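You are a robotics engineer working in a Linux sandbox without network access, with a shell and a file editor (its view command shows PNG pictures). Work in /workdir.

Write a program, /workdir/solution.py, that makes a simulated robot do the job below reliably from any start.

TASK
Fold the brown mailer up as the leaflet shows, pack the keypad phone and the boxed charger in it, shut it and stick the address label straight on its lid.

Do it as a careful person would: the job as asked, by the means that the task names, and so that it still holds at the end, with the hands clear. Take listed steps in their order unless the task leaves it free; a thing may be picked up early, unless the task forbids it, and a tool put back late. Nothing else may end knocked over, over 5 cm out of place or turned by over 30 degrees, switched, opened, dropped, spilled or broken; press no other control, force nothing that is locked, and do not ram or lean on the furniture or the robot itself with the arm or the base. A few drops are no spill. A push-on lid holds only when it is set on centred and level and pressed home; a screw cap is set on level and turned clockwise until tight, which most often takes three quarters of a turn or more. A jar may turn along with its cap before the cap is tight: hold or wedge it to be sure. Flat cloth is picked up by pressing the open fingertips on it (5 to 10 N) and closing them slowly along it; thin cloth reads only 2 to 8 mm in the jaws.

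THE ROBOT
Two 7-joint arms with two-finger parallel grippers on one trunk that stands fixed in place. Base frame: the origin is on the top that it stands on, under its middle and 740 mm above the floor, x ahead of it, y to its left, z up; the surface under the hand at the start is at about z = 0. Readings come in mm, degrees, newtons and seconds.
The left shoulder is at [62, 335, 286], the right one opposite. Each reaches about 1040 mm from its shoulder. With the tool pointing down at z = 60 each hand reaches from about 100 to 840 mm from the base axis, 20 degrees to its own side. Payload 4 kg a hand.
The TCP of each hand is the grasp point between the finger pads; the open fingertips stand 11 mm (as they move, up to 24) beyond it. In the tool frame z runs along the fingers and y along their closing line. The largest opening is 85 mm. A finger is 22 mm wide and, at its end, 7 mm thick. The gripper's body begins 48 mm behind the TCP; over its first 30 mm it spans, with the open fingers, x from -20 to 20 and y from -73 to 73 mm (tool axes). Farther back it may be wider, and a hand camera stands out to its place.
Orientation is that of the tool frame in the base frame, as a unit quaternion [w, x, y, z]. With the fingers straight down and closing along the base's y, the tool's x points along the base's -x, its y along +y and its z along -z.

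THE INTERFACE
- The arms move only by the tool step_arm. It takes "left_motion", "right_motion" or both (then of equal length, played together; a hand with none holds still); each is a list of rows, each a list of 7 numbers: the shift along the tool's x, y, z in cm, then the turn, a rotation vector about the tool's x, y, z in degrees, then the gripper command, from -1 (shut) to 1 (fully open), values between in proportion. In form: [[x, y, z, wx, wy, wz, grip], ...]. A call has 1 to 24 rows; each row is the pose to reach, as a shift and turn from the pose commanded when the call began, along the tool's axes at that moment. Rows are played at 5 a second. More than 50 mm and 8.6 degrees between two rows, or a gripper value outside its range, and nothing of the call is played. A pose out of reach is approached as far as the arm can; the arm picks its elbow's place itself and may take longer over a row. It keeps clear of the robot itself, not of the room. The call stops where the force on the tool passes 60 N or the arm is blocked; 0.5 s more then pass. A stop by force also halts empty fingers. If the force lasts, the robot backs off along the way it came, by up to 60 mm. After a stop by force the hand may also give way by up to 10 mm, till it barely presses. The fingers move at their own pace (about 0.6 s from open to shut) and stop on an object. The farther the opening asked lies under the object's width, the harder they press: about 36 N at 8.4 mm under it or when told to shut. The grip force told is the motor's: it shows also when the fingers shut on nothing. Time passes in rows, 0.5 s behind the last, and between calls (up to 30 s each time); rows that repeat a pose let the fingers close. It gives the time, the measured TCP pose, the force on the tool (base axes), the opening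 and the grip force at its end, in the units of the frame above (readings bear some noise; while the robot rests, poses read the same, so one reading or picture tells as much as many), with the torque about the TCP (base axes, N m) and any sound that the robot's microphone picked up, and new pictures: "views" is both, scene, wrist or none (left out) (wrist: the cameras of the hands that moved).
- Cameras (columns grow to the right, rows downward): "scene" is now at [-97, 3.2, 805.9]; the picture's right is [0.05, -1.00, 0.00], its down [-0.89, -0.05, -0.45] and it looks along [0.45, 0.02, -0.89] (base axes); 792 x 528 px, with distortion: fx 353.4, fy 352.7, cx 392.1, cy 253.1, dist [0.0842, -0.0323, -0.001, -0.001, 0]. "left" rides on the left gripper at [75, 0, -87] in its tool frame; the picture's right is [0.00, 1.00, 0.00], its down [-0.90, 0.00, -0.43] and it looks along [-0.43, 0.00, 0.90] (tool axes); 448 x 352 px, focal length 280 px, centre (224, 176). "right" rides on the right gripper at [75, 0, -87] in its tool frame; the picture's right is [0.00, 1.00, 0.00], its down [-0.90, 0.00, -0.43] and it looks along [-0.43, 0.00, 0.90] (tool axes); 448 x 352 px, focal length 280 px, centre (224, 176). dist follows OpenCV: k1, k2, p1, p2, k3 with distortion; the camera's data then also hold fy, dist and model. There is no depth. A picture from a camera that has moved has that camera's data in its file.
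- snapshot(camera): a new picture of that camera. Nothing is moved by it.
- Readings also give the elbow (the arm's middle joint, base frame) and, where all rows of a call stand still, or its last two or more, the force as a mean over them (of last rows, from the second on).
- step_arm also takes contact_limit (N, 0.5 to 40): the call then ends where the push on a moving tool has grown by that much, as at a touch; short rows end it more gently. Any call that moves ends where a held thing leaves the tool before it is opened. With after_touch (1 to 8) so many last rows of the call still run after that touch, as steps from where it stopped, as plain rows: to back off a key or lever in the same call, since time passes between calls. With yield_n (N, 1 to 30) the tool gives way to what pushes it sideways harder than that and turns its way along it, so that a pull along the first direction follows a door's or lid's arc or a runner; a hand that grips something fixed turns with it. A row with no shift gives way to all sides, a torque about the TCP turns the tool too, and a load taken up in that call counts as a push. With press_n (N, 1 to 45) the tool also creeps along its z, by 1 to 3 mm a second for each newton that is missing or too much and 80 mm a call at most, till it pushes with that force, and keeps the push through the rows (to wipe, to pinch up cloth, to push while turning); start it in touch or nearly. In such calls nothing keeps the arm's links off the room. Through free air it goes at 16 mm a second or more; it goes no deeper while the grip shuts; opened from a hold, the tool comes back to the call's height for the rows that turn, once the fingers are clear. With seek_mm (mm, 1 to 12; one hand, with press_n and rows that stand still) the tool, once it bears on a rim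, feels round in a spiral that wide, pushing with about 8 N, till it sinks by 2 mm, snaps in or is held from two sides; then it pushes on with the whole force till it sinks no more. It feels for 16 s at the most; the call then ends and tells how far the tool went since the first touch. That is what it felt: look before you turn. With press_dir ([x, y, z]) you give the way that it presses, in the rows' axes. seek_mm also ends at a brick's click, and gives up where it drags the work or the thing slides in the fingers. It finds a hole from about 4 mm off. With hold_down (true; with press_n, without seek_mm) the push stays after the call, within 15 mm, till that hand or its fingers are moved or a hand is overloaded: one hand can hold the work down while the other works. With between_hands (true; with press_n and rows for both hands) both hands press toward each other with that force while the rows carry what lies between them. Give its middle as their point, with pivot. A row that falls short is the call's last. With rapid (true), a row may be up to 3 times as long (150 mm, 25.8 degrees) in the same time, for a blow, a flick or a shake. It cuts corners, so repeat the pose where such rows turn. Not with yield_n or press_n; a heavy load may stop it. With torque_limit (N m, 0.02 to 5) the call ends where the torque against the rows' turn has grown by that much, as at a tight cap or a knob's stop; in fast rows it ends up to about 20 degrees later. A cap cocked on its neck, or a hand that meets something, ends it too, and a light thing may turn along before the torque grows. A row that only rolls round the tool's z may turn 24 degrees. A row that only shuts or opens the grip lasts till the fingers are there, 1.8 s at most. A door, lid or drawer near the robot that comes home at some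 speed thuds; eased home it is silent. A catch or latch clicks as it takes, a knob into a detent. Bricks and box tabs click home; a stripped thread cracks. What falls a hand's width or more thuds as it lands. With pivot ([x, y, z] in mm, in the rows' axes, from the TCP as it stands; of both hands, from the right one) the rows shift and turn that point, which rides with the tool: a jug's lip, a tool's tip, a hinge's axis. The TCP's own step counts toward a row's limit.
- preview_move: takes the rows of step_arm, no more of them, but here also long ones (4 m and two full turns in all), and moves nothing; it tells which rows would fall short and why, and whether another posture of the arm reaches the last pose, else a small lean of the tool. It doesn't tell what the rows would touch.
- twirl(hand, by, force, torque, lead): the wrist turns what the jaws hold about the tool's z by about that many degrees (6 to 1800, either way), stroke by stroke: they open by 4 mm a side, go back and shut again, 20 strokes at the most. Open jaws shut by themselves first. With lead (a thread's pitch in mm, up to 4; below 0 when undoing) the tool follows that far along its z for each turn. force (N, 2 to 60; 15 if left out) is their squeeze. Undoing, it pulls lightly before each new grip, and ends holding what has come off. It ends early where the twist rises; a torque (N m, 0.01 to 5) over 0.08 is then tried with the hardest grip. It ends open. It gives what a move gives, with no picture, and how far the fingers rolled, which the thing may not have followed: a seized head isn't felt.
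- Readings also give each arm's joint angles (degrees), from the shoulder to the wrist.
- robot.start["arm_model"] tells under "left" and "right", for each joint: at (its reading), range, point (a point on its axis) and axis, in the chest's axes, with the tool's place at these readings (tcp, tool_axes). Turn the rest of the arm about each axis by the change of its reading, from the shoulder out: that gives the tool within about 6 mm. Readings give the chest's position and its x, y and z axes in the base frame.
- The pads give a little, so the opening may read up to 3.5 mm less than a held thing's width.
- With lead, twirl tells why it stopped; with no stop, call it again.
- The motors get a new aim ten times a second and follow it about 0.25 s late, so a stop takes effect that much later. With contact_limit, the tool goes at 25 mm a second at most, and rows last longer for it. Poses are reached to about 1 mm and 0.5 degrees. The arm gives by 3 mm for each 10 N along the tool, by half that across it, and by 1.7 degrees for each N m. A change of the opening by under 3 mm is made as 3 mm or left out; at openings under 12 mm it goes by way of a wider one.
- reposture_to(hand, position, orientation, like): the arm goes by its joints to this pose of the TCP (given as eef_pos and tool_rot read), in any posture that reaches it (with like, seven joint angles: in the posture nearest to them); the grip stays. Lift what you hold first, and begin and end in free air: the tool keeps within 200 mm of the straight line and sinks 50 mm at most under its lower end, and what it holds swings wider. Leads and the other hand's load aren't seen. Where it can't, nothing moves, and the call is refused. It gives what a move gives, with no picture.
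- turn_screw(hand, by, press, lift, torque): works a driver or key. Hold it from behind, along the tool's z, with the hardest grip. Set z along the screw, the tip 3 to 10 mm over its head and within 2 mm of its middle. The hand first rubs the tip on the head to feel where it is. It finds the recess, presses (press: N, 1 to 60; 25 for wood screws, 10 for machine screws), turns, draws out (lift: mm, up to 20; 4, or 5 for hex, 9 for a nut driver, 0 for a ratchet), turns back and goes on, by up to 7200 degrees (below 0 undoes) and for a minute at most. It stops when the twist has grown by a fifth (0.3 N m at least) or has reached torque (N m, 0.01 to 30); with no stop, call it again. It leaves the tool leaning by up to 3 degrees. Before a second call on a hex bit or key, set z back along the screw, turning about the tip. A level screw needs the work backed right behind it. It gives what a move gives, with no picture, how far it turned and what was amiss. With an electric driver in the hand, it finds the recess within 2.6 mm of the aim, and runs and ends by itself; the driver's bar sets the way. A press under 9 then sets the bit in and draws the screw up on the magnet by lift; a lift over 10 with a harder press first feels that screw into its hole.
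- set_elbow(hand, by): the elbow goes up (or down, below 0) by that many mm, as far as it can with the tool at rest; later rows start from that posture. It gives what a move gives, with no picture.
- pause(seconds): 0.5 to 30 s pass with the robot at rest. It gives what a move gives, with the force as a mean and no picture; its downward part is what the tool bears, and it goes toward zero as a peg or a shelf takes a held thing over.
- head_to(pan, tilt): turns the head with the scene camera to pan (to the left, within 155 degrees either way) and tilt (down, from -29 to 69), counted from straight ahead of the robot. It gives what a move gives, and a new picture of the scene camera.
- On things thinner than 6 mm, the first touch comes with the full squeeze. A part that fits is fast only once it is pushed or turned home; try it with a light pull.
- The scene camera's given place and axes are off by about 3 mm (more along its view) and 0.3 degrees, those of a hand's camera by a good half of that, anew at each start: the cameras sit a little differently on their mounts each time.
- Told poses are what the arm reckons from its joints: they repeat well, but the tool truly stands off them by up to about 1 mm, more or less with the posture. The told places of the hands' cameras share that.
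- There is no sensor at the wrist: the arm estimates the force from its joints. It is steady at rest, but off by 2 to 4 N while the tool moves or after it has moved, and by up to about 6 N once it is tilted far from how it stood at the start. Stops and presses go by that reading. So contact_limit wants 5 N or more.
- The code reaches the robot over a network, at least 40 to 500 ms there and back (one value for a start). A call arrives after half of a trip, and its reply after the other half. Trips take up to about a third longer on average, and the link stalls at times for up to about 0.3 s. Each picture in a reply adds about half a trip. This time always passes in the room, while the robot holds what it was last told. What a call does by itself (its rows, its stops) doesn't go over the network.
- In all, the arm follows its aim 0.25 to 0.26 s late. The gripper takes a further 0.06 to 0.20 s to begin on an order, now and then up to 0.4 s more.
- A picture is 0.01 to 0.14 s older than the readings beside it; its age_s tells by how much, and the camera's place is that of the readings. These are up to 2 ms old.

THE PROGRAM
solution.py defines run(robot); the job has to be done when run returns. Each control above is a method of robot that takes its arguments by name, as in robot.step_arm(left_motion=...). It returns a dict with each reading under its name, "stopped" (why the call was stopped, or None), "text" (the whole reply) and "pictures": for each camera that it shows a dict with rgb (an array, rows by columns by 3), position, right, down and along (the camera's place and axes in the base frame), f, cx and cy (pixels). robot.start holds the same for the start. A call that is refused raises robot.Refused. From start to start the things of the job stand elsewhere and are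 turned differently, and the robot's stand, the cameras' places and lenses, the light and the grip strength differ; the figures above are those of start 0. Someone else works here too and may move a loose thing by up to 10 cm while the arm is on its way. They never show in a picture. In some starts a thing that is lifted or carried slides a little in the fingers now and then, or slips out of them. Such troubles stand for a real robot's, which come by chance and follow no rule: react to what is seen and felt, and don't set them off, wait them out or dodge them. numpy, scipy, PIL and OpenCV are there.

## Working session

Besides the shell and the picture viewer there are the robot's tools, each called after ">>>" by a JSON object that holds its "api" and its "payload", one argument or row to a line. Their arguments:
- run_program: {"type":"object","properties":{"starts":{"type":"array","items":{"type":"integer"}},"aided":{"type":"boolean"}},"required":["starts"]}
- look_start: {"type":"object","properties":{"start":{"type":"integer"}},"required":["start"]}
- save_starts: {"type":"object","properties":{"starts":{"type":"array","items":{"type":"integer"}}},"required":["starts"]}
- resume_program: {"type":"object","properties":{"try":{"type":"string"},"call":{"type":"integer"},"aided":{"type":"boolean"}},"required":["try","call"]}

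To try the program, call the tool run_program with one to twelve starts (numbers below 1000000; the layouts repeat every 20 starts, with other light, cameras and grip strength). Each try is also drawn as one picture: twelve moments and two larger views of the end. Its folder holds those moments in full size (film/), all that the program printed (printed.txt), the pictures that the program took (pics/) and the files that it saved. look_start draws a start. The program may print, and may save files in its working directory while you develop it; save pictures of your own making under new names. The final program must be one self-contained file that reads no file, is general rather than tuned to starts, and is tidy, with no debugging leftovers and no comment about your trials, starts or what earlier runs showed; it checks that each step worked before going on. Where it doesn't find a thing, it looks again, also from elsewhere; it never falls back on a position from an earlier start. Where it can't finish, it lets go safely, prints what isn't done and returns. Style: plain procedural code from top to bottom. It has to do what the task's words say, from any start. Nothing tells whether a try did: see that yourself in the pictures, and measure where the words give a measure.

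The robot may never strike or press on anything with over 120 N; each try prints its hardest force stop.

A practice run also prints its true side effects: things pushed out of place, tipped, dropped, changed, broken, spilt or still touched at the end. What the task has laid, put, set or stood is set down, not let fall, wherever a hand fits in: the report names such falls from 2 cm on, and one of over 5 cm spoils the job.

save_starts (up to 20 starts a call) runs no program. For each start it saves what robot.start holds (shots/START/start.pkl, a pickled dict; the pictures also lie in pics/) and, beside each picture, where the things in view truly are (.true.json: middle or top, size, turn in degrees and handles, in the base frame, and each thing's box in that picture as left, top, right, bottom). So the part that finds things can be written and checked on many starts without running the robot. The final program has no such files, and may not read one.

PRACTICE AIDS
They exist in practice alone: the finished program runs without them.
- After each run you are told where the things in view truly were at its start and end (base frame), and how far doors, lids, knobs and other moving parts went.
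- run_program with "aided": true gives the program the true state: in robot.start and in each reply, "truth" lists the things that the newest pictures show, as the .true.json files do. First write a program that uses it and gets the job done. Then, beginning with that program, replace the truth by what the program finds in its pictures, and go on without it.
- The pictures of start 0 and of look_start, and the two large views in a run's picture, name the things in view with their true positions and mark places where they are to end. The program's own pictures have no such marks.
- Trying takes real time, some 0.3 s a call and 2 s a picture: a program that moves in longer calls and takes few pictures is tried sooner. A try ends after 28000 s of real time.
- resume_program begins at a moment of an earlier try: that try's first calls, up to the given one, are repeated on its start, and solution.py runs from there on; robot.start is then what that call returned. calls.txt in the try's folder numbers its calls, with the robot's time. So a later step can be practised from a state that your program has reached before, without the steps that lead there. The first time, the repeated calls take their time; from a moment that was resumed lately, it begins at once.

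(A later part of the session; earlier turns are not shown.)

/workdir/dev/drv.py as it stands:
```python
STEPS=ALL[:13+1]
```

```bash
cd /workdir; sed -n 251,500p dev/p4_fold.py
```

```text
        raise_end(name)


def raise_lid():
    """Lift the lid by its tuck flap till the back wall's crease sets, then push it up from below."""
    def lifted(degrees):
        c, s = cos_sin(degrees)
        R = tool(0, 0, -degrees / 2.5)
        return box(tips(hinge + vec(0, c, s) * 167.4 - R[:, 2] * 26.5, R))

    if "back wall" in state["folds"]:
        return
    hinge, out, holding = vec(0, 54, 1.5), vec(0, 1, 0), (0, -12, tool(0))
    approach({"right": hold_pose(*holding, gap=15), "left": way_off(end_grip("flap"))[-1]})
    hold("right", *holding, 25)
    pinch("left", end_grip("flap"))
    move({"left": [lifted(a) for a in (10, 20, 30, 40, 40, 40, 40, 30, 18)]})
    check(width("left") > 1, "the flap slipped")
    move({"left": [opened(lifted(18), 36), shifted(opened(lifted(18), 36), UP * 50)]})
    move({"left": [box(tips([0, 262, 115], tool(0, 0, 25)))]})
    state["pending"] = {"back wall": 32}
    scoop("left", hinge, out, 169, tool(0, 0, 25), 70, overlap=14, dwell=3)
    let_go("right")
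    move({"left": [box(tips([0, 250, 170], tool(0, 0, 10)))]})
    confirm(*HANDS)


def fold_back_wall():
    """Push lid and back wall over from behind, so that they spring back to upright."""
    if angle("back wall") > 60:
        return
    holding, R, hinge, out = (185, 15, tool(FRONT, 25)), tool(FRONT, -12), vec(-25, 54, 1.5), vec(0, 1, 0)
    behind, low = pusher(hinge, out, 25, 190, 22, R), pusher(hinge, out, 134, 168, 116, R)
    over = [pusher(hinge, out, a, 168, 22, R) for a in (35, 50, 65, 80, 95, 110, 125, 135)]
    arrange(90, [{"left": hold_pose(*holding), "right": pose} for pose in (behind, high(behind), low, over[-1])])
    approach({"left": hold_pose(*holding, gap=15), "right": behind})
    hold("left", *holding, 30)
    state["pending"] = {"back wall": WALL_REST}
    move({"right": [box(pose) for pose in over + [low, shifted(low, vec(0, -9, -25))]]}, mm=25)
    pause(10)
    back = [pusher(hinge, out, a, 168, 22, R) for a in (130, 110, 95, 82, 70)]
    move({"right": [box(pose) for pose in [low, *back, tips([hinge[0], 130, 215], R)]]}, mm=35)
    let_go("left")
    confirm(*HANDS)


# ------------------------------------------------------------------ the sides

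def front_grip(side, z=28):
    """The grip on the front wall that leaves room for work on one side."""
    return tips([-32 * side, -54, z], tool(90 + 90 * side, -20 * side))


def tilted_grip(side):
    """That grip leaned so that the wall's crease is slack, and lifted so that a side comes off the table."""
    hinge = vec(-32 * side, -54, 1.5)
    relaxed = swung(front_grip(side), hinge, [1, 0, 0], 16)
    return relaxed, shifted(swung(relaxed, hinge, [0, 1, 0], -3 * side), UP * 24)


def ear_pusher(side, end, degrees, R):
    """The pose in which the fingertips bear on an ear (end: -1 front, 1 back) folded in by an angle."""
    c, s = cos_sin(WALL_REST if end > 0 else 90)
    upward, inward, outward = vec(0, end * c, s), vec(0, -end * s, c), vec(side, 0, 0)
    c, s = cos_sin(degrees)
    along, normal = outward * c + inward * s, outward * s - inward * c
    return tips(vec(94.8 * side, 54 * end, 1.5) + upward * (11 + half_extent(UP, R)) + along * 34
                + normal * (1.5 + half_extent(normal, R)), R)


def side_view(side):
    return tips([200 * side, -12, 100], tool(FRONT, 0, 15))


def look_at_side(side):
    """Stand the working hand beside the mailer, and make sure from there that the pending fold has set."""
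    fly({hand_at(side): [box(side_view(side))]})
    confirm(*HANDS)


def fold_ear(side, end):
    hand, name = hand_at(side), ("back ear" if end > 0 else "front ear", side)
    if name in state["folds"]:
        return
    R = tool(FRONT, 48 * side, -8) if end > 0 else tool(FRONT, 12 * side, 0)
    start = shifted(ear_pusher(side, end, 0, R), vec(0, 14 * end, 0))
    outside = shifted(start, vec(45 * side, 0, 5))
    beside = shifted(outside, vec(0, -75 * end, 15))
    fly({hand: [box(beside)]})
    state["pending"] = {name: 90}
    way = [outside, start] + [ear_pusher(side, end, a, R) for a in range(0, 161, 20)]
    move({hand: [box(pose) for pose in way]}, mm=25)
    pause(4)
    move({hand: [box(ear_pusher(side, end, a, R)) for a in (135, 110, 85)] + [box(beside)]}, mm=25)
    look_at_side(side)


def roller(side, rise, bend, lean, opening=0):
    """The pose in which the inner finger bears on an inner wall, bent by an angle against the risen outer wall."""
    out, R = vec(side, 0, 0), tool(FRONT, lean * side, -16)
    hinge = vec(98.2 * side, -15, 1.5) + (out * cos_sin(rise)[0] + UP * cos_sin(rise)[1]) * 63.1
    return pusher(hinge, out, rise + bend, 67, 18, R, opening, y=opening / 2 * np.sign(R[:, 1] @ -out))


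def astride(side, inner, outer, z):
    """The pose with the pads at these distances from the mailer's middle, either side of a side wall."""
    return tips([(inner + outer) / 2 * side, -8 - z / 10, z], tool(FRONT, 0, -16), outer - inner)


def raise_side(side):
    """Lift the mailer a little, put a finger under a side wall and push that up till its creases set."""
    if ("outer", side) in state["folds"]:
        return
    hand, holder, (relaxed, lifted) = hand_at(side), hand_at(-side), tilted_grip(side)
    under = tips([223 * side, -4, 7], tool(FRONT, 35 * side))
    fly({hand: [box(shifted(under, vec(35 * side, 0, z))) for z in (40, 0)]})
    move({holder: [box(pose) for pose in (front_grip(side), relaxed, lifted)]}, mm=10, degrees=5)
    check(width(holder) > 1, "the front wall slipped")
    move({hand: [box(under)]}, mm=15)
    move({holder: [box(pose) for pose in (relaxed, front_grip(side), front_grip(side, z=20))]}, mm=10, degrees=5)
    state["pending"] = {("outer", side): 37}
    steps = (4, 20, 35), (14, 26, 35), (28, 32, 35), (42, 38, 30), (58, 42, 22)
    move({hand: [box(roller(side, *step)) for step in steps]}, mm=20)
    pause(2)
    move({hand: [box(pose) for pose in (roller(side, 40, 30, 22), tips([250 * side, 0, 100], tool(FRONT, 22 * side)))]}, mm=30)
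    look_at_side(side)


def nudge_back_wall(side):
    """Push the lid's wing from behind, so that the back wall stands as upright as its crease lets it."""
    hand, R = hand_at(side), tool(FRONT, 20 * side)
    fly({hand: [box(tips([u * side, v, 128], R)) for u, v in ((215, 60), (200, 140), (112, 140))]})
    move({hand: [box(tips([112 * side, v, 128], R)) for v in (56, 56, 110)]}, mm=18)
    fly({hand: [box(tips([u * side, v, 128], R)) for u, v in ((200, 125), (215, 60))]})
    state["folds"]["back wall"] = 82


def side_folds(side, outer, top, inner):
    return {("outer", side): outer, ("top", side): top, ("inner", side): inner}


def roll_side(side):
    """Raise an outer wall over the ears and roll its inner wall down against it, till its tabs find their slots."""
    def through(*steps, mm=6):
        move({hand: [box(astride(side, *step)) for step in steps]}, mm=mm, may_stop=True)

    hand, lift = hand_at(side), 8 if state["locked"] else 0
    if ("inner", side) in state["folds"]:
        through((62, 147, 115), (62, 147, 40), (20, 103, 50), (20, 103, 61), (45, 103, 61), mm=15)
    else:
        fly({hand: [box(tips([250 * side, -8, z], tool(FRONT, 25 * side))) for z in (110, 35)]})
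        steps = (20, 15, 25), (32, 25, 25), (46, 35, 25), (60, 40, 20), (72, 42, 14, 20), (84, 44, 7, 40), (93, 48, 0, 62)
        move({hand: [box(roller(side, *step)) for step in steps]}, mm=25)
        move({hand: [box(roller(side, 93, bend, 0, 62)) for bend in (66, 82)]}, mm=10)
        through((53, 113, 60))
    state["folds"].update(side_folds(side, 50, 45, 60))
    state["pending"] = side_folds(side, 90, 82, 98)
    through((54, 104, 50), (59, 102, 39), (66, 101, 29), (72, 100, 19 - lift), (78, 100, 19 - lift / 2), (84, 100, 19))
    through((92.2, 97.2, 19))
    for _ in range(4):
        if width(hand) > 11:
            through((94.7, 94.7, 19))
            pause(1.5)
    if width(hand) < 11:
        through(*[(94.7 - aim(hand)[2] / 2, 94.7 + aim(hand)[2] / 2, z) for z in (-2, -2, 10)], mm=4)
    through((82, 108, 14))
    through((82, 108, 85), mm=30)


def lock_side(side):
    """Roll a side wall and press on its top till its tabs click home."""
    hand, tabs_home = hand_at(side), 2 * len(state["locked"])
    if angle(("outer", side)) < 75:
        roll_side(side)
        look_at_side(side)
    for depth in (53, 47):
        if depth == 53 or state["clicks"] < tabs_home + 2:
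            move({hand: [box(astride(side, 95, 95, z)) for z in (95, 73)]})
            move({hand: [box(astride(side, 95, 95, depth))]}, mm=5)
            move({hand: [box(astride(side, 95, 95, 95))]}, mm=20)
    check(state["clicks"] > tabs_home, "the side wall's tabs did not click home")
    state["locked"].append(side)
    state["folds"].update({"front wall": 90, "back wall": 88})


def wing_pusher(side, u, ahead, opening):
    """The pose in which the front finger's pad is so far ahead of the upright lid, at the height of its wings."""
    c, s = cos_sin(WALL_REST + 3)
    R = turn([1, 0, 0], WALL_REST + 3 - 90) @ tool(90 - 90 * side, 55 * side)
    return tips(vec(u * side, 54, 1.5) + vec(0, c, s) * 112 + vec(0, -s, c) * (ahead - opening / 2), R, opening)


def fold_wing(side):
    """Sweep a lid wing forward and in, and squeeze it against the lid till its crease sets."""
    hand = hand_at(side)
    if ("wing", side) in state["folds"]:
        return
    travel({hand: box(wing_pusher(side, 175, -25, 0))})
    state["pending"] = {("wing", side): 95}
    steps = (124, -25, 0), (124, 0, 0), (122, 22, 25), (114, 38, 55), (100, 42, 72), (82, 40, 72), (68, 34, 64), (56, 24, 44)
    move({hand: [box(wing_pusher(side, *step)) for step in steps]}, mm=12)
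    move({hand: [box(wing_pusher(side, 55, 11.5, 13))]}, mm=3, may_stop=True)
    pause(4)
    move({hand: [box(wing_pusher(side, *step)) for step in ((58, 26, 46), (80, 34, 56), (175, 34, 56))]}, mm=25)
    confirm(*HANDS)


def bend_lid_back(side):
    """Push the lid back by the edge of its flap, out of the way of the packing."""
    hand, R = hand_at(side), tool(90 - 90 * side, 15 * side)
    travel({hand: box(tips([170 * side, -5, 200], R))})
    state["pending"] = {"lid": -23}
    fly({hand: [box(tips([40 * side, -5, z], R)) for z in (200, 160)]})
    move({hand: [box(tips([40 * side, v, 166], R)) for v in (20, 105)]}, mm=15)
    pause(4)
    move({hand: [box(tips([40 * side, 30, z], R)) for z in (166, 220)]}, mm=25)
    confirm(*HANDS)


def fold_side(side):
    """With one hand holding the front wall, fold a side's ears, its wall and its lid wing."""
    hand, holder = hand_at(side), hand_at(-side)
    work = [tips([u * side, v, z], tool(FRONT, lean * side)) for u, v, z, lean in (
        (258, -4, 7, 35), (175, -75, 20, 12), (175, 70, 25, 48), (175, 0, 40, 48), (200, 140, 128, 20), (250, 0, 110, 25),
        (60, -45, 20, 12), (125, -75, 20, 12))]
    work += [astride(side, 60, 120, 100), astride(side, 90, 100, 10), roller(side, 4, 20, 35)]
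    work += [side_view(side), wing_pusher(side, 175, -25, 0), high(wing_pusher(side, 175, -25, 0)), wing_pusher(side, 56, 24, 44),
             tips([40 * side, 0, 220], tool(90 - 90 * side, 15 * side))]
    held = [front_grip(side, z=20), high(way_off(front_grip(side))[-1]), tilted_grip(side)[1]]
    arrange(90, [{hand: pose} for pose in work] + [{holder: pose} for pose in held])
    approach({holder: way_off(front_grip(side))[-1], hand: side_view(side)})
    pinch(holder, front_grip(side))
    move({holder: [box(front_grip(side, z=19))]}, mm=5)
    state["folds"]["front wall"] = 90
    locate(*HANDS)
    if side not in state["locked"]:
        fold_ear(side, -1)
        fold_ear(side, 1)
        raise_side(side)
        if not state["locked"]:
            nudge_back_wall(side)
        lock_side(side)
    fold_wing(side)
    if ("wing", -side) in state["folds"] and angle("lid") > -12:
        bend_lid_back(side)
    release(holder, front_grip(side))
```

```bash
cd /workdir; cat dev/p5_pack.py dev/p6_label.py dev/p7_run.py
```

```text
# -------------------------------------------------------------------- packing

SPANS = {"phone": 47, "charger": 74}


def grip_on(name, flip=0, lean=0, opening=0):
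    """A grip in a thing's own frame: the phone across its width near one end, the charger across its length."""
    point, R = (vec(-30, 0, 8), tool(0)) if name == "phone" else (vec(0, 0, 10), tool(90))
    return on((0, 0, flip), tips(point, turn(R[:, 1], lean) @ R, opening or SPANS[name]))


def best_grip(name, hands, leans):
    """The room for the best grip on a loose thing, and its hand, flip and lean."""
    top = mailer((0, 0, 0), state["folds"])[..., 2].max()
    solids = furniture() + loose_solids(but=name)
    solids.append(block((*placed(state["box"], [0, 30, 0])[:2], state["box"][2]), (200, 180, top)))
    options, bias = [], np.clip(4 + state[name][1] / 25, -10, 10)
    for hand, flip, lean in product(hands, (0, 180), leans):
        pose = on(state[name], grip_on(name, flip, lean))
        room = clearance({hand: stacked([pose, raised(pose, 100), high(pose)])}, solids).min()
        options.append((min(room, 20) - abs(lean) / 5 - abs(wrap(azimuth(pose) - 45)) / 25 + HANDS[hand] * bias, room, hand, flip, lean))
    return max(options)[1:]


def find_loose(name):
    if name not in state:
        seek(name, placed(state["mat"], [-140, 300, 0]))


def pick(name, hand, flip, lean):
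    """Look at a thing from close above, grip it and lift it."""
    wide = grip_on(name, flip, lean, min(85, SPANS[name] + 30))
    make_way(hand, [on(state[name], wide)])
    back = wide[1] @ vec(20 if name == "phone" else 0, 0, -100)
    travel({hand: on(state[name], shifted(wide, back))})
    before = state.pop(name)
    spot = find(name, look(hand), before, (30, 30))
    check(spot, f"the {name} is not where it was")
    state[name] = spot = (*spot[:2], before[2] + wrap(spot[2] - before[2], 180))
    check(abs(spot[2] - before[2]) < 25, f"the {name} has turned")
    move({hand: [on(spot, shifted(wide, -wide[1][:, 2] * 40))]}, mm=30)
    del state[name]
    move({hand: [on(spot, wide)]}, mm=8, contact_limit=12)
    grip = opened(on(spot, grip_on(name, flip, lean)), SPANS[name] - 7)
    move({hand: [grip]})
    check(abs(width(hand) - SPANS[name]) < 4, f"the fingers did not close on the {name}")
    state.update(load=name, source=(hand, grip))
    move({hand: [shifted(grip, UP * 30)]}, mm=15)


def set_down(hand, pose, opening):
    """Lower what a hand carries till it touches and let go of it. Tells how far above the pose that was."""
    check(width(hand) > SPANS[state["load"]] - 4, f"the {state['load']} slipped")
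    move({hand: [opened(shifted(pose, -UP), aim(hand)[2])]}, mm=8, contact_limit=8, may_stop=True)
    check(aim(hand)[0][2] < pose[0][2] + 9, f"the {state['load']} met something on its way down")
    state["load"] = None
    move({hand: [opened(aim(hand), opening)]})


def put(name, hand, grip):
    """Stand what a hand carries on the table."""
    travel({hand: opened(shifted(grip, UP * 25), aim(hand)[2])})
    set_down(hand, grip, min(85, SPANS[name] + 20))
    move({hand: [raised(aim(hand), 100)]}, mm=25)


def park(name, keep_clear):
    """Move a loose thing to where it is clear of some points and the left hand can take it from above."""
    _, hand, flip, lean = best_grip(name, HANDS, (0, -20, 20, -35, 35))
    grip, origins, options = grip_on(name, flip, lean), grid((370, 200), (220, 440), 20), []
    solids = furniture() + loose_solids(but=name)
    keep_clear = np.r_[keep_clear[::3], placed((410, 45, 90), outline({}))] * [1, 1, 0]
    free = np.linalg.norm(origins[:, None] - keep_clear, axis=2).min(1)
    free = np.minimum(free, within(state["mat"], origins)[:, 0] + 470)
    points = prism(oblong(-SIZES[name][0] / 2, SIZES[name][0] / 2, -45, 45), 0, 0)[:24:2]
    for yaw in range(0, 360, 30):
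        room = room_at(origins, yaw, points, [{hand: grip}, {hand: high(grip)}, {"left": grip_on(name, flip)}], solids)
        score = 2 * np.minimum(room, 25) + np.minimum(free - 80, 30) + np.minimum(origins[:, 1], 500) / 20
        score -= np.linalg.norm(origins[:, :2] - state[name][:2], axis=1) / 60 + abs(wrap(yaw - state[name][2])) / 40
        options.append((score.max(), (*origins[score.argmax(), :2], yaw)))
    spot = max(options)[1]
    pick(name, hand, flip, lean)
    make_way(hand, [on(spot, grip)])
    put(name, hand, on(spot, grip))
    state[name] = spot


def make_room(points):
    """Put the phone and the charger aside where they lie near any of these points."""
    for name in SIZES:
        if name not in state["packed"]:
            find_loose(name)
            if distance(points * [1, 1, 0], [block(state[name], SIZES[name])]).min() < 15:
                park(name, points)


def lies_inside(name):
    """Whether a thing was last seen flat within the mailer's walls."""
    a, b = SIZES[name][0] / 2, SIZES[name][1] / 2
    corners = within(state["box"], placed(state[name], [(*corner, 0) for corner in oblong(-a, a, -b, b)]))
    return (abs(corners[:, :2]) < (95, 58)).all()


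def fetch(name):
    """Take a thing in the left hand, from above."""
    if best_grip(name, ["left"], [0])[0] < 3:
        park(name, placed(state["box"], grid((0, 30), (150, 150), 30)))
    make_way("left", [box(grip_on("phone")), box(grip_on("charger", 180))])
    pick(name, *best_grip(name, ["left"], [0])[1:])


def look_inside(name):
    spot = find(name, look("left"), state["box"], (48, 48))
    check(spot, f"the {name} does not show in the mailer")
    state[name] = spot
    check(lies_inside(name), f"the {name} is not inside the mailer")


def pack_phone():
    """Lay the phone in the mailer and push it against the back wall."""
    find_loose("phone")
    if not lies_inside("phone"):
        fetch("phone")
        down = opened(swung(shifted(grip_on("phone"), vec(0, 1, 3.5)), vec(56, 0, 3), [0, 1, 0], 8), aim("left")[2])
        funnel = [shifted(raised(down, 130), vec(0, v, z)) for v, z in ((-38, -10), (-22, -32), (0, -48))]
        approach({"left": shifted(funnel[0], vec(150, 0, 10))})
        move({"left": [box(pose) for pose in funnel]})
        set_down("left", box(down), 52)
        move({"left": [box(opened(pose, 52)) for pose in funnel[::-1]]}, mm=20)
    state.pop("phone", None)
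    travel({"left": box(tips([0, -37, 110], tool(FRONT)))})
    look_inside("phone")
    u, v, _ = within(state["box"], [*state["phone"][:2], 0])
    if v < 24:
        move({"left": [box(tips([u, -37, z], tool(FRONT, 0, 11))) for z in (75, 9)]}, mm=15)
        move({"left": [box(tips([u, -3.5, 9], tool(FRONT)))]}, mm=6)
        move({"left": [box(tips([u, v, z], tool(FRONT))) for v, z in ((-15, 12), (-15, 80), (-37, 110))]}, mm=25)
        look_inside("phone")
    check(within(state["box"], [*state["phone"][:2], 0])[1] > 21, "the phone leaves no room for the charger")
    state["packed"].append("phone")


def pack_charger():
    """Lay the charger in the mailer, in front of the phone."""
    find_loose("charger")
    if not lies_inside("charger"):
        fetch("charger")
        down = opened(shifted(grip_on("charger", 180), vec(0, -20.5, 3.5)), aim("left")[2])
        approach({"left": shifted(raised(down, 130), vec(150, -15, 0))})
        move({"left": [box(raised(down, z)) for z in (130, 100)]})
        set_down("left", box(down), 82)
        move({"left": [raised(aim("left"), 130)]}, mm=20)
        look_inside("charger")
    state["packed"].append("charger")


# ------------------------------------------------------------------- shutting

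def closer(lid, flap, lean, behind=35, opening=None):
    """The pose with one fingertip on the lid, so far behind its front edge, and the other on the tuck flap.

    lid is the lid's angle from upright and flap the tuck flap's angle against it."""
    (c, s), (cf, sf), R = cos_sin(lid), cos_sin(lid + flap), tool(0, 0, -lean)
    corner = vec(-25, 54, 64.6) + vec(0, -s, c) * 104.4
    on_lid = corner - vec(0, -s, c) * behind + vec(0, c, s) * 1.5
    forward = R[:, 1] * -np.sign(R[1, 1])
    if opening is None:
        opening = ((corner - on_lid) @ vec(0, cf, sf) + 1.5) / (forward @ vec(0, cf, sf))
    return tips(on_lid + forward * opening / 2, R, opening)


RIM_HOLD = tips([99.7, -5, 66], tool(FRONT, 35))
BEHIND_LID = shifted(closer(-28, 82, -22, 22, 85), vec(0, 12, 0))


def arrange_for_packing():
    """Bring the mailer to where it can be packed, shut and labelled."""
    def label_room(origins, yaw):
        return np.max([lay[0] for lay in label_lays(origins, yaw, picks)], axis=0) + max(0, 30 - picks[0][0])

    picks = label_picks()
    stances = [{"left": pose} for pose in (grip_on("phone"), high(grip_on("phone")), tips([150, -37, 110], tool(FRONT)))]
    stances += [{"left": RIM_HOLD, "right": pose}
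                for pose in (BEHIND_LID, high(BEHIND_LID), closer(43, 82, -32, 50), closer(77, 117, 24, 50))]
    arrange(90, stances, label_room)


def tuck_lid():
    """Bring the lid down with one finger, while the other bends the tuck flap in behind the front wall."""
    way = [closer(lid, 82, lean, behind, 85) for lid, lean, behind in
           ((-15, -22, 25), (0, -22, 30), (15, -24, 37), (30, -27, 44), (43, -32, 50))]
    move({"right": [box(pose) for pose in [BEHIND_LID, *way, closer(43, 82, -32, 50, 65)]]}, mm=15)
    for flap, lean in ((82, -17), (100, -12), (117, -8)):
        move({"right": [box(closer(43, flap, lean, 50))]}, mm=10, degrees=4)
    for lid, lean in ((56, 5), (68, 16), (77, 24)):
        move({"right": [box(closer(lid, 117, lean, 50))]}, mm=5)
    for lid, lean, behind, opening in ((79, 12, 50, 60), (81, 0, 48, 64), (86, -10, 40, 55), (92, -10, 25, 40)):
        move({"right": [box(closer(lid, 90, lean, behind, opening))]}, mm=6)
    move({"right": [shifted(aim("right"), -UP * 8)]}, mm=3)
    move({"right": [box(tips([-25, -42, 125], tool(0)))]}, mm=20)


def shut():
    """Tuck the lid in and press it home till it stays."""
    approach({"left": shifted(RIM_HOLD, vec(12, 0, 20)), "right": shifted(BEHIND_LID, vec(0, 20, 70))})
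    move({"left": [box(RIM_HOLD), box(shifted(RIM_HOLD, vec(-3, 0, -12)))]}, mm=6)
    if angle("lid") < 70:
        tuck_lid()
    state["pending"] = {"lid": 90, "flap": 89}
    move({"right": [box(tips([-25, -42, z], tool(0))) for z in (125, 100)]})
    move({"right": [box(tips([-25, -42, z], tool(0))) for z in (62, 50)]}, mm=4)
    pause(10)
    move({"right": [box(tips([-25, -42, 130], tool(0)))]}, mm=15)
    move({"left": [box(shifted(RIM_HOLD, vec(50, 0, 40)))]}, mm=20)
    confirm(*HANDS)
    check(angle("lid") > 86, "the lid stands ajar")


# ------------------------------------------------------------------ the label

LABEL_PLACE = 8


def corner_grip(style, lean, height, rise=0, back=0, deeper=0, opening=0):
    """A pose, in the label's frame, for the pinch on a corner of its free edge.

    The corner is bent up so that the hand leans by lean; the rest of the label rises by rise from its far edge.
    The under finger stands back from the corner by back, and deeper along it."""
    corner, camera, skew = style
    R = turn([1, 0, 0], lean) @ turn([0, 1, 0], skew * corner) @ tool(camera)
    (c, s), (cr, sr), slant = cos_sin(lean), cos_sin(rise), cos_sin(skew)[1]
    bend = vec(corner * (40 - 10 * slant), 46 - 61.3 * cr, height + 61.3 * sr)
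    return tips(bend + vec(0, -s, c) * (8 + 11 * slant - deeper) + vec(0, c, s) * (opening / 2 - back), R, opening)


def scoop_corner(style, lean):
    """The way down in front of the label's free edge and up under its corner."""
    deeper = max(0, 20 - 30.7 * cos_sin(lean)[1])
    steps = (40, -35, 56), (40, deeper, 56), (26, deeper, 44), (16, deeper / 4, 28), (6, 0, 13), (0, 0, 0)
    return [on(state["label"], corner_grip(style, lean, FEEDER_TOP, 0, *step)) for step in steps]


def label_picks():
    """The hands, styles and leans in which the label is best taken from its feeder, each with its score."""
    def score(lean):
        way = scoop_corner(style, lean)
        room = clearance({hand: stacked(way + [raised(way[0], 200)])}, furniture(feeder=False)).min()
        return min(room, 40) - abs(lean - 35) / 5

    picks = []
    for hand, *style in product(HANDS, (-1, 1), (0, 180), (0, 15, 30, 45, 60)):
        lean = max((25, 35, 45, 55), key=score)
        picks.append((score(lean) - style[2] / 10, hand, style, lean))
    return sorted(picks, reverse=True)[:8]


def label_lays(origins, yaw, picks):
    """Every way of taking and laying the label, with its score for a mailer at each of many origins."""
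    lays = []
    for (score, hand, style, lean), flip, laying in product(picks, (0, 180), (20, 30)):
        laid, hanging = corner_grip(style, laying, LID_TOP), corner_grip(style, laying, LID_TOP + 45, 90 - laying)
        poses = [on((LABEL_PLACE, 0, flip), pose) for pose in (laid, hanging, shifted(laid, vec(0, -40, 50)))]
        room = room_at(origins, yaw, vec([0, 0, 0]), [{hand: pose} for pose in poses], furniture())
        lays.append((np.minimum(score, room) + (score + np.minimum(room, 40) + laying / 2 - 60) / 10, hand, style, lean, flip, laying))
    return lays


def look_at_label(views):
    spot = find("label", views, state["label"], (30, 30))
    if spot is None or abs(wrap(spot[2] - state["label"][2])) > 20:
        seek("label", state["label"])
        raise Trouble("the label was not where it had been")
    state["label"] = spot


def peel_label(hand, style, lean):
    """Pinch a corner of the label and roll it about its far side till the feeder lets go of it."""
    above = perch(hand, state["label"][:2])
    make_way(hand, [above, *scoop_corner(style, lean)])
    travel({hand: above})
    look_at_label(look(hand))
    way = scoop_corner(style, lean)
    travel({hand: way[0]})
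    move({hand: way[1:-1]}, mm=6)
    move({hand: way[-1:]})
    check(width(hand) > 0.1, "the fingers did not close on the label")
    slack, far_edge = force(hand), placed(state["label"], [-55 * style[0], 0, FEEDER_TOP])
    axis = yawed(state["label"][2]) @ vec(0, -style[0], 0)
    for degrees in (1.5, 3, 4.5, 6, 9):
        move({hand: [swung(way[-1], far_edge, axis, degrees)]}, mm=3)
    check(np.linalg.norm(force(hand) - slack) < 9, "the feeder did not let go of the label")
    state.update(load="label", source=(hand, way[-1]))
    move({hand: [shifted(way[-1], UP * 45), raised(way[-1], 200)]}, mm=25)


def lowered(spot, height, share=0):
    """The pose that holds the label with its far edge on a top, and the rest of it risen by a share of the most."""
    _, style, _, _, laying = state["lay"]
    return on(spot, corner_grip(style, laying, height, share * (90 - laying)))


def let_down(spot, height):
    """Let the hanging label down on a top, from its far edge to the pinched corner, and slip the fingers off it."""
    hand, state["load"] = state["lay"][0], None
    move({hand: [lowered(spot, height + 10, 1)]})
    move({hand: [lowered(spot, height, share) for share in np.linspace(1, 0, 8)] + [lowered(spot, height - 2.5)]}, mm=6)
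    move({hand: [opened(aim(hand), 14)]})
    move({hand: [shifted(aim(hand), yawed(spot[2]) @ vec(0, -40, 20))]}, mm=5)


def lay_label():
    """Take the label from its feeder and lay it on the lid."""
    def target():
        return (*placed(state["box"], [LABEL_PLACE, 0, 0])[:2], state["box"][2] + state["lay"][3])

    if state["load"] != "label":
        lays = label_lays(vec([*state["box"][:2], 0]), state["box"][2], label_picks())
        state["lay"] = max(lays, key=lambda lay: lay[0])[1:]
        peel_label(*state["lay"][:3])
    hand = state["lay"][0]
    make_way(hand, [lowered(target(), LID_TOP)])
    travel({hand: lowered(target(), LID_TOP + 30, 1)})
    locate(*HANDS)
    check(width(hand) > 0.1, "the label slipped")
    let_down(target(), LID_TOP)


def press_label():
    """Press the label down at nine points, and see that it lies straight and wholly on the lid."""
    def seen():
        travel({hand: box(tips([LABEL_PLACE, 0, 150], R))})
        spot = find("stuck label", look(hand), state["box"], (40, 40))
        check(spot, "the label does not show on the lid")
        return (*within(state["box"], [*spot[:2], 0])[:2], wrap(spot[2] - state["box"][2], 180))

    hand, R = max(product(HANDS, map(tool, (FRONT, 0, 180))), key=lambda option: min(
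        30, clearance({option[0]: stacked([box(tips([u, v, 70], option[1])) for u in (-40, 50) for v in (-35, 35)])},
                      furniture()).min()) + 5 * (option[0] == state["lay"][0]) + 5 * box(tips(UP, option[1]))[1][0, 0])
    make_way(hand, [box(tips([LABEL_PLACE, 0, 70], R))])
    spot = seen()
    for point in placed(spot, grid((0, 0), (37, 37), 37) * [1, 0.83, 0]):
        heights = 100, LID_TOP + 6, LID_TOP + point[1] / 24 - 6, LID_TOP + point[1] / 24 - 6, 100
        move({hand: [box(tips(point + UP * z, R)) for z in heights]}, mm=15)
    u, v, yaw = seen()
    state["labelled"] = abs(yaw) < 5 and abs(u) < 30 and abs(v) < 8


# -------------------------------------------------------------------- the job

def wake(robot):
    state.clear()
    state.update(robot=robot, reading=robot.start, folds={}, pending={}, locked=[], packed=[], load=None, clicks=0, labelled=False)
    state["aim"] = {hand: (*measured(hand), min(85, width(hand))) for hand in HANDS}
    state["grey"] = {camera: white_balance(picture) for camera, picture in robot.start["pictures"].items()}
    state["mount"] = {camera: np.zeros(3) for camera in state["grey"]}
    for hand in HANDS:
        aim_camera(hand, robot.start["pictures"][hand])


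def survey():
    """Find the walls from the mat, then the blank, the label, the phone and the charger."""
    if "walls" not in state:
        rooms = {mat: clearance(state["aim"], walls(mat), joints=False) for mat in find_mat(look(*HANDS, "scene"))}
        state["walls"] = [wall for mat, room in rooms.items() if room >= min(-20, max(rooms.values())) for wall in walls(mat)]
    rest()
    views = look(*HANDS, "scene")
    search_mailer(views)
    mats = find_mat(views)
    seek("label", vec(*mats[0]) + [-130, -300, 0])
    state["mat"] = min(mats, key=lambda mat: within(mat, [*state["label"][:2], 0])[1])
    state["walls"] = walls(state["mat"])
    for name in SIZES:
        find_loose(name)


def withdraw():
    """Put back what is carried, open the fingers and draw them back. Only the label is kept in the hand."""
    if state["load"] in SIZES and width(state["source"][0]) > SPANS[state["load"]] - 4:
        put(state["load"], *state["source"])
    keeper = state["lay"][0] if state["load"] == "label" else None
    if keeper is None or width(keeper) < 0.1:
        keeper = state["load"] = None
    for hand in sorted(HANDS, key=lambda hand: np.linalg.norm(force(hand))):
        if hand != keeper and high(aim(hand))[0][2] > aim(hand)[0][2] + 1:
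            move({hand: [opened(aim(hand), min(85, width(hand) + 14) if width(hand) > 0.1 else 0)]}, may_stop=True)
            move({hand: [shifted(aim(hand), -aim(hand)[1][:, 2] * 75)]}, mm=20, may_stop=True)


def recover():
    """After a trouble: let go, and find the mailer afresh from above."""
    withdraw()
    if "mat" in state:
        if not state["load"]:
            rest()
        views = look(*HANDS, "scene")
        try:
            fit_mailer(views)
        except Trouble:
            search_mailer(views)


def give_up():
    """Let go of everything; a label that is still in the hand goes back on its feeder."""
    try:
        withdraw()
        if state["load"] == "label":
            travel({state["lay"][0]: lowered(state["label"], FEEDER_TOP + 30, 1)})
            let_down(state["label"], FEEDER_TOP)
    except Trouble as trouble:
        print(f"The hands could not be cleared: {trouble}.")


def attempt(step):
    for tried in range(TRIES):
        try:
            if tried:
                recover()
            return step()
        except Trouble as trouble:
            if tried == TRIES - 1:
                raise
            print(f"Trying again: {trouble}")


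TRIES = 5
STEPS = [("finding the things", survey), ("raising one end", raise_first_end), ("raising the other end", raise_second_end),
         ("raising the lid", raise_lid), ("folding the back wall", fold_back_wall),
         ("folding one side", lambda: fold_side(-1)), ("folding the other side", lambda: fold_side(1)),
         ("placing the mailer", arrange_for_packing), ("packing the phone", pack_phone),
         ("packing the charger", pack_charger), ("shutting the lid", shut),
         ("laying the label", lay_label), ("pressing the label", press_label), ("clearing the hands", rest)]


def run(robot):
    wake(robot)
    for number, (_, step) in enumerate(STEPS):
        try:
            attempt(step)
        except Trouble as trouble:
            print(f"Stopped: {trouble}. Not done: {', '.join(name for name, _ in STEPS[number:])}.")
            give_up()
            return
    print("Done." if state["labelled"] else "Not done: the label is on the lid, but not straight within its edges.")
```

```bash
cd /workdir; cat dev/dbg.py dev/lg.sh dev/upto.sh; ls runs | tail -20
```

```text
import sys,time,pickle,gzip,base64,builtins
np.set_printoptions(precision=1,suppress=True,linewidth=250)
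LOG=open('log.txt','w'); TR={}; D={'n':0}
def log(*a):
    LOG.write(' '.join(' '.join(str(x) for x in a).split())+'\n'); LOG.flush()
def print(*a): log('!!',*a); builtins.print(*a)
LOW={'call','move','fly','swing','cross','fly_if_apart','travel','pause','<lambda>','<genexpr>','who','approach','make_way','look','locate','confirm','fit_mailer','agrees','convincing','find','look_at_side','safe_rows','through'}
def who():
    f=sys._getframe(); tr=''
    while f.f_code.co_name in LOW:
        if f.f_code.co_name=='travel': tr='>'
        f=f.f_back
    return tr+f.f_code.co_name
def frozen(): return {k:({a:b for a,b in v.items() if a not in('pictures','text','truth')} if k=='reading' else v) for k,v in state.items() if k!='robot'}
_call=call
def call(control,**k):
    D['n']+=1; n=D['n']
    r=_call(control,**k)
    for e in r.get('truth') or []: TR[e['name'].replace('brown mailer ','')]=e; D.setdefault('fresh',set()).add(e['name'].replace('brown mailer ',''))
    if control=='snapshot':
        pickle.dump({**{k:v for k,v in r.items() if k!='text'},**frozen(),'who':who()},gzip.open(f"look{n:03d}.pkl",'wb',1)); return r
    extra=[l[:150] for l in r.get('text','').split('\n') if l and not l.startswith(('time','left_','right_','chest','head','left joints','right joints','stops so far','hardest'))]
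    s=f"m{n} {who()} t{r['time']:.0f}"
    for h in HANDS:
        if h+'_motion' in k or k.get('hand')==h:
            p,R=measured(h); b=state.get('box',(0,0,0)); s+=f" {h[0].upper()}{'^' if 'by' in k else '~' if 'hand' in k else ''}{within(b,p+R[:,2]*reach(width(h))).round()} F{(force(h)@yawed(b[2])).round()} w{width(h)} e{elbow_drift(h):.0f}"
    log(s.replace('. ',' ').replace('.]',']'))
    if extra: log(f'!! m{n}',who(),extra)
    return r
TN={'flap':'tuck flap','wing':'lid wing','outer':'outer wall','top':'wall top','inner':'inner wall'}
def tname(k): return TN.get(k,k) if isinstance(k,str) else ('right ' if k[1]>0 else 'left ')+TN.get(k[0],k[0])
def short(k): return ''.join(w[0] for w in tname(k).split()).upper()
def terr(spot,n,period=360):
    e=TR.get(n)
    return '' if not e else 'err'+str(vec(spot[0]-e['centre'][0],spot[1]-e['centre'][1],wrap(spot[2]-e['yaw'],period)))
_vote=brown_vote
def brown_vote(views,more,less=None):
    v=_vote(views,more,less); D['v']=D.get('v','')+f" {'A' if less is None else 'V'}{v:.2f}"; return v
_agrees=agrees
def agrees(views,parts,matches):
    D['v']=D.get('v','')+' '+'/'.join(f'{a}:{b}' for a,b in matches); return _agrees(views,parts,matches)
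_fm=fit_mailer
def fit_mailer(views,*a,**k):
    D['v']=''
    try: _fm(views,*a,**k)
    finally:
        fr=D.get('fresh',())
        log(f"L{D['n']}",who(),vec(*state['box']).round(),terr(state['box'],'brown mailer') if 'brown mailer' in fr else '',D['v'],' '.join(f"{short(k)}{v:.0f}"+(f"/{TR[tname(k)]['now']:.0f}" if tname(k) in fr and abs(TR[tname(k)]['now']-v)>3 else '') for k,v in state['folds'].items()),
          ' '.join(f"?{short(k)}={TR[tname(k)]['now']:.0f}" for k in PANELS if k not in state['folds'] and tname(k) in fr and abs(TR[tname(k)].get('now',0))>4)); D['fresh']=set()
_conv=convincing
def convincing(score,a,b):
    D['c'].append((_conv(score,a,b),(a-3*b)*(1+score),f"{score:.2f} {a}:{b}")); return D['c'][-1][0]
_find=find
def find(name,*a):
    D['c']=[]; r=_find(name,*a); log(f"F{D['n']}",who(),name,r and vec(*r).round(),max(D['c'])[2],r and terr(r,{'phone':'keypad phone','charger':'boxed charger','label':'address label','stuck label':'address label'}.get(name),180)); return r
_slide=slide
def slide(goal,*a): log('== slide',vec(*goal)); _slide(goal,*a)
_attempt=attempt
def attempt(step):
    i=[s for _,s in ALL].index(step); log(f"== STEP {i} {ALL[i][0]} after call {D['n']}"); pickle.dump((D['n'],frozen()),open(f'state{i}.pkl','wb')); _attempt(step)
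ALL=list(STEPS)
TRIES=3
def T(tag,cam='scene',*names):
    D['fresh']=set(); call('snapshot',camera=cam); e=TR.get('brown mailer')
    log(f"T{D['n']}",tag,' '.join(f"{short(k)}{TR[tname(k)]['now']:.0f}" for k in PANELS if tname(k) in D['fresh'] and abs(TR[tname(k)].get('now',0))>4),terr(state['box'],'brown mailer'))

_move=move
def move(ways,*a,**k):
    r=_move(ways,*a,**k); f=sys._getframe(1).f_code.co_name
    for h in ways:
        if f=='through' and aim(h)[2]<10: T(f"roll g{state['reading'][h+'_gripper_force']}",h)
    return r
#!/bin/bash
# lg.sh RUNGLOB [pattern]
for d in /workdir/runs/$1; do echo "#### $(basename $d)"; grep -E "${2:-^(!!|==|L|F)}" $d/log.txt | sed -E 's/\[ +/[/g; s/\.( |\])/\1/g; s/  +/ /g' | cut -c1-${3:-210}; done; date
#!/bin/bash
cd /workdir; echo "STEPS=ALL[:$1+1]" > dev/drv.py; dev/mk.sh dev/drv.py; python -c "import ast;ast.parse(open('solution.py').read())"
051_start145
052_start145
053_start150
053_start152
053_start155
053_start157
053_start158
053_start159
053_start165
053_start167
054_start159
055_start165
056_start180
056_start181
056_start185
056_start186
056_start190
056_start192
056_start197
056_start199
```

```bash
cd /workdir; dev/lg.sh '056_start185' '^(!!|==|L|F|T)' 200
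```

```text
#### 056_start185
== STEP 0 finding the things after call 0
L9 search_mailer [344 220 276] err[0.3 1.8 0.3] 168:10/42:1/105:13 A0.94
F12 seek label [242 -130 306] 0.57 78:0 err[1.7 0.6 0.3]
F15 seek phone None 0.12 8:0 None
F19 seek phone [165 583 147] 0.40 42:0 err[-1.6 2 0.8]
F22 seek charger None 0.26 10:6 None
F25 seek charger None 0.29 9:6 None
F29 seek charger [375 648 318] 0.50 33:0 err[-0.4 1.1 -0.1]
== STEP 1 raising one end after call 29
L35 raise_end [344 219 276] err[-0.2 1.2 0.4] 39:4/84:6/46:1 A0.98
L48 raise_end [344 216 276] err[-1.3 -1.5 0.3] V1.00 156:7/82:0 A0.94 FW80
== STEP 2 raising the other end after call 48
== slide [395 60 0]
L55 slide [345 215 276] err[0.2 -2.6 -0.1] 96:1/104:0 A0.96 FW81
!! m60 release ['right hand out of reach, approached as far as the arm can: row 1']
L65 slide [395 61 -0] err[2.3 1.3 -0.1] 100:3/113:1 A0.95 FW80
L72 raise_end [393 60 0] err[-0.2 0.4 0.2] 93:3/64:0/95:2 A0.97 FW81
L85 raise_end [393 65 -0] err[-2.2 1.3 -0.2] V0.86 76:12/92:0 A0.95 FW80 TF80
== STEP 3 raising the lid after call 85
L92 raise_lid [393 66 -0] err[-1.6 2 -0.1] 32:6/70:2/85:2 A0.98 FW80 TF80
!! m97 raise_lid ['left hand out of reach, approached as far as the arm can: row 1']
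L107 raise_lid [395 67 0] err[0.3 2.2 0.4] V0.94 124:3/32:7/103:2 A0.98 FW80 TF80/83 BW32
== STEP 4 folding the back wall after call 107
== slide [440 150 90]
L113 slide [395 67 0] err[0.2 2.4 0.2] 81:7/116:1 A0.96 FW79 TF80 BW32
!! m118 release ['left hand out of reach, approached as far as the arm can: row 1']
L123 slide [438 150 90] err[-1.7 1.3 0 ] 90:2/130:3 A0.97 FW80 TF80 BW29
L130 fold_back_wall [440 150 91] err[0.2 1.1 0.7] 88:21/97:5/53:5 A0.96 FW80 TF86 BW27
L139 fold_back_wall [440 150 91] err[-5.8 1.1 -0.3] V0.68 96:25/12:148/89:10 FW80 TF86 BW80/90 ?RBE=-16 ?LBE=-37
!! Trying again: the mailer is not where it was
L147 recover [440 150 91] err[-5.8 1.1 -0.3] 31:106/21:18/103:24 FW80 TF86 BW80/90 ?RBE=-16 ?LBE=-16
L147 search_mailer [446 150 92] 33:106/32:6/103:23 A0.65 FW80 TF86 BW78
== STEP 5 folding one side after call 147
== slide [470 0 90]
L151 slide [445 149 91] err[-0.9 -0.4 0.3] 84:1/103:26 A0.95 FW80 TF86 BW78/88 ?RBE=-16 ?LBE=-16
L159 slide [469 -1 90] err[-1 -0.7 0.1] 86:2/106:32 A0.96 FW80 TF86 BW78/83 ?RBE=-16 ?LBE=-16
L166 fold_side [469 0 91] err[-1.2 0 0.7] 61:5/65:5/109:27 A0.95 FW80 TF86 BW78/83 ?RBE=-16 ?LBE=-16
L172 fold_side [470 0 91] err[-0.2 0.3 -0.2] 69:2/83:6/111:8 A0.96 FW90 TF85 BW81 ?RBE=-16 ?LBE=-16
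L180 fold_ear [470 -0 91] err[-0.7 0.9 -0.3] V0.84 70:1/65:3/117:9 A0.96 FW91 TF85 BW82 LFE90 ?RBE=-16 ?LBE=-16
!! m182 fold_ear ['right hand out of reach, approached as far as the arm can: row 1']
!! m185 fold_ear ['right hand out of reach, approached as far as the arm can: row 1']
L190 fold_ear [471 1 90] err[-0.4 0.6 0.1] V0.97 68:0/75:3/112:4 A0.97 FW91 TF85 BW81 LFE90 LBE90/94 ?RBE=-16
!! m191 raise_side ['right hand out of reach, approached as far as the arm can: row 1']
L202 raise_side [472 1 90] err[0.1 0.8 0 ] V0.94 66:0/62:11/109:2 A0.96 FW91 TF85 BW81 LFE90 LBE90/93 LOW37 ?RBE=-16
T212 roll g25.3 FW90 BW88 RBE-16 LFE89 LOW89 LWT82 LIW86 err[0.1 0.8 0 ]
T214 roll g24.6 FW90 BW88 RBE-16 LFE89 LOW89 LWT81 LIW88 err[0.1 0.8 0 ]
T217 roll g22.0 FW90 BW88 RBE-16 LFE89 LOW89 LWT78 LIW91 err[0.1 0.8 0 ]
T220 roll g20.2 FW90 BW88 RBE-16 LFE89 LOW89 LWT76 LIW94 err[0.1 0.8 0 ]
T223 roll g17.9 FW90 BW88 RBE-16 LFE89 LOW89 LWT75 LIW96 err[0.1 0.8 0 ]
L230 lock_side [472 1 90] err[0.2 1 0.1] V0.95 68:0/83:0/100:3 A0.96 FW91 TF85 BW83/87 LFE90 LBE90 LOW90 LWT82/77 LIW98/102 ?RBE=-16
!! m232 lock_side ['heard: click, click']
L243 fold_wing [471 -1 90] err[-1 -0.6 -0.1] V0.95 65:0/166:27/109:2 A0.95 FW91 TF87/84 BW88 LFE90 LBE90 LOW88 LWT82/93 LIW98/87 LLW96 ?RBE=-16
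== STEP 6 folding the other side after call 246
== slide [455 -150 90]
L252 slide [470 -1 90] err[-2.8 -1.3 -0.2] 43:0/117:1 A0.97 FW91 TF87/84 BW89 LFE90 LBE90 LOW89 LWT82/93 LIW98/87 LLW96 ?RBE=-16
L260 slide [454 -149 90] err[-2.1 -1 -0.5] 42:0/106:6 A0.97 FW91 TF87/84 BW89 LFE90 LBE90 LOW90 LWT82/93 LIW98/87 LLW96 ?RBE=-16
L267 fold_side [456 -147 91] err[-0 0.9 0.7] 43:0/86:3/109:4 A0.97 FW90 TF86 BW88 LFE90 LBE90 LOW89 LWT82/93 LIW98/87 LLW96 ?RBE=-16
!! m268 pinch ['right hand out of reach, approached as far as the arm can: row 1']
L274 fold_side [456 -148 91] err[0.4 0.5 0.4] 80:7/83:1/111:2 A0.98 FW90 TF86 BW89 LFE90 LBE90 LOW87 LWT83/92 LIW98/87 LLW96 ?RBE=-16
L282 fold_ear [457 -148 91] err[0 0 0.4] V0.96 63:6/77:1/117:2 A0.98 FW90 TF85 BW89 LFE90 LBE90 LOW86/90 LWT83/92 LIW98/87 LLW96 RFE90 ?RBE=-16
!! m284 fold_ear ['left hand out of reach, approached as far as the arm can: row 1']
!! m288 fold_ear ['left hand out of reach, approached as far as the arm can: row 1']
!! m291 fold_ear ['left hand out of reach, approached as far as the arm can: row 1']
L295 fold_ear [457 -148 92] err[0 0.8 0.9] V0.85 74:6/77:2/111:5 A0.97 FW91 TF85 BW89 LFE90 LBE90 LOW85/90 LWT83/92 LIW98/87 LLW96 RFE90 RBE90/97
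!! m296 raise_side ['left hand out of reach, approached as far as the arm can: row 1']
!! m299 raise_side ['left hand out of reach, approached as far as the arm can: row 1']
L308 raise_side [458 -148 92] err[-0 0.9 0.2] V0.93 65:7/76:2/100:4 A0.98 FW91 TF84 BW89 LFE90 LBE90 LOW84/90 LWT83/92 LIW98/87 LLW96 RFE90 RBE90/97 ROW37
!! m309 roll_side ['left hand out of reach, approached as far as the arm can: row 1']
T316 roll g19.0 FW90 BW89 RFE90 ROW90 RWT71 RIW109 LOW90 LWT92 LIW87 err[-0 -0.1 0.2]
!! m317 roll_side ['heard: click, click']
T318 roll g10.6 FW90 BW89 RFE90 ROW90 RWT81 RIW99 LOW90 LWT92 LIW87 err[-0 0.9 0.2]
L324 lock_side [457 -148 93] err[-0.5 0.7 0.7] V0.91 76:3/77:0/91:6 A0.98 FW91 TF85 BW90 LFE90 LBE90 LOW83/90 LWT83/92 LIW98/87 LLW96 RFE90 RBE90 ROW89 RWT82 RIW98
L337 fold_wing [456 -150 94] err[-1.2 0.1 1.7] V0.97 138:7/77:0/90:7 A0.95 FW91 TF85 BW89 LFE90 LBE90 LOW83/90 LWT83/92 LIW98/87 LLW96 RFE90 RBE90 ROW91 RWT82/88 RIW98/92 RLW95/100
L347 bend_lid_back [457 -149 93] err[0.3 -0.3 0.7] V0.97 130:8/78:2/94:4 A0.98 FW93 TF86 BW87 LFE90 LBE90 LOW83/90 LWT83/92 LIW98/87 LLW96 RFE90 RBE90 ROW92 RWT82/88 RIW98/92 RLW95/100 L-22
== STEP 7 placing the mailer after call 350
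== slide [485 15 90]
L357 slide [457 -150 92] err[-0.3 0.2 -0.6] 88:0/114:2 A0.99 FW91 TF86 BW88 LFE90 LBE90 LOW83/90 LWT83/92 LIW98/87 LLW96 RFE90 RBE90 ROW92 RWT82/88 RIW98/92 RLW95/100 L-21/-25
L365 slide [485 17 90] err[-1.1 2.7 0 ] 86:0/117:1 A0.99 FW90 TF86 BW88 LFE90 LBE90 LOW85/90 LWT83/92 LIW98/87 LLW96 RFE90 RBE90 ROW93/90 RWT82/88 RIW98/92 RLW95/100 L-22/-25
== STEP 8 packing the phone after call 365
F369 pick phone [163 585 147] 0.26 65:12 err[-4.2 3.9 0.9]
F383 pick phone [214 638 149] 0.48 75:8 err[-0.1 2.1 1 ]
L392 pack_phone [485 14 90] err[-1 0.2 -0.1] 75:0/96:2 A0.94 FW91 TF86 BW90 LFE90 LBE90 LOW87 LWT83/92 LIW98/87 LLW96 RFE90 RBE90 ROW90 RWT82/88 RIW98/92 RLW95/100 L-25
F400 look_inside phone [481 18 90] 0.24 55:1 err[-1.1 0.5 0.3]
F404 look_inside phone [453 17 92] 0.20 32:1 err[-1.1 1.1 0.6]
== STEP 9 packing the charger after call 404
F409 pick charger [374 648 318] 0.50 58:0 err[-0.8 0.8 0 ]
L418 pack_charger [480 14 90] err[-1.9 0.3 0.8] 72:0/110:1 A0.56 FW91 TF86 BW90 LFE90 LBE90 LOW88 LWT83/92 LIW98/87 LLW96 RFE90 RBE90 ROW91 RWT82/88 RIW98/92 RLW95/100 L-25
F423 look_inside charger [499 15 270] 0.50 56:0 err[-1.7 1.1 -0.1]
== STEP 10 shutting the lid after call 423
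L430 shut [479 14 90] err[-2.5 0.1 0.6] 163:1/130:5/87:0 A0.81 FW91 TF89/84 BW90 LFE90 LBE90 LOW92 LWT83/92 LIW98/87 LLW98 RFE90 RBE90 ROW91 RWT82/88 RIW98/92 RLW95/100 L-25
!! m431 shut ['left hand out of reach, approached as far as the arm can: row 1']
!! m450 shut ['left hand out of reach, approached as far as the arm can: row 1']
L454 shut [483 14 91] err[-1.6 0.7 -0.3] V0.99 225:5/123:4/137:0 A0.97 FW89 TF89 BW93 LFE90 LBE90 LOW92 LWT83/91 LIW98/88 LLW98 RFE90 RBE90 ROW91 RWT82/88 RIW98/92 RLW95/100 L88
== STEP 11 laying the label after call 454
F456 look_at_label label [241 -130 306] 0.44 82:0 err[0.9 1 0.3]
L474 lay_label [483 14 91] 82:0/2:1/68:0 A0.96 FW89 TF89 BW94 LFE90 LBE90 LOW91 LWT83/91 LIW98/88 LLW98 RFE90 RBE90 ROW93/90 RWT82/88 RIW98/92 RLW95/100 L88
== STEP 12 pressing the label after call 478
F482 seen stuck label [456 44 76] 0.28 58:17 err[8 29.6 0.2]
F494 seen stuck label [452 15 76] 0.41 74:0 err[1.5 1.6 -0.1]
== STEP 13 clearing the hands after call 494
!! Not done: the label is on the lid, but not straight within its edges.
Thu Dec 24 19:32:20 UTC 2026
```

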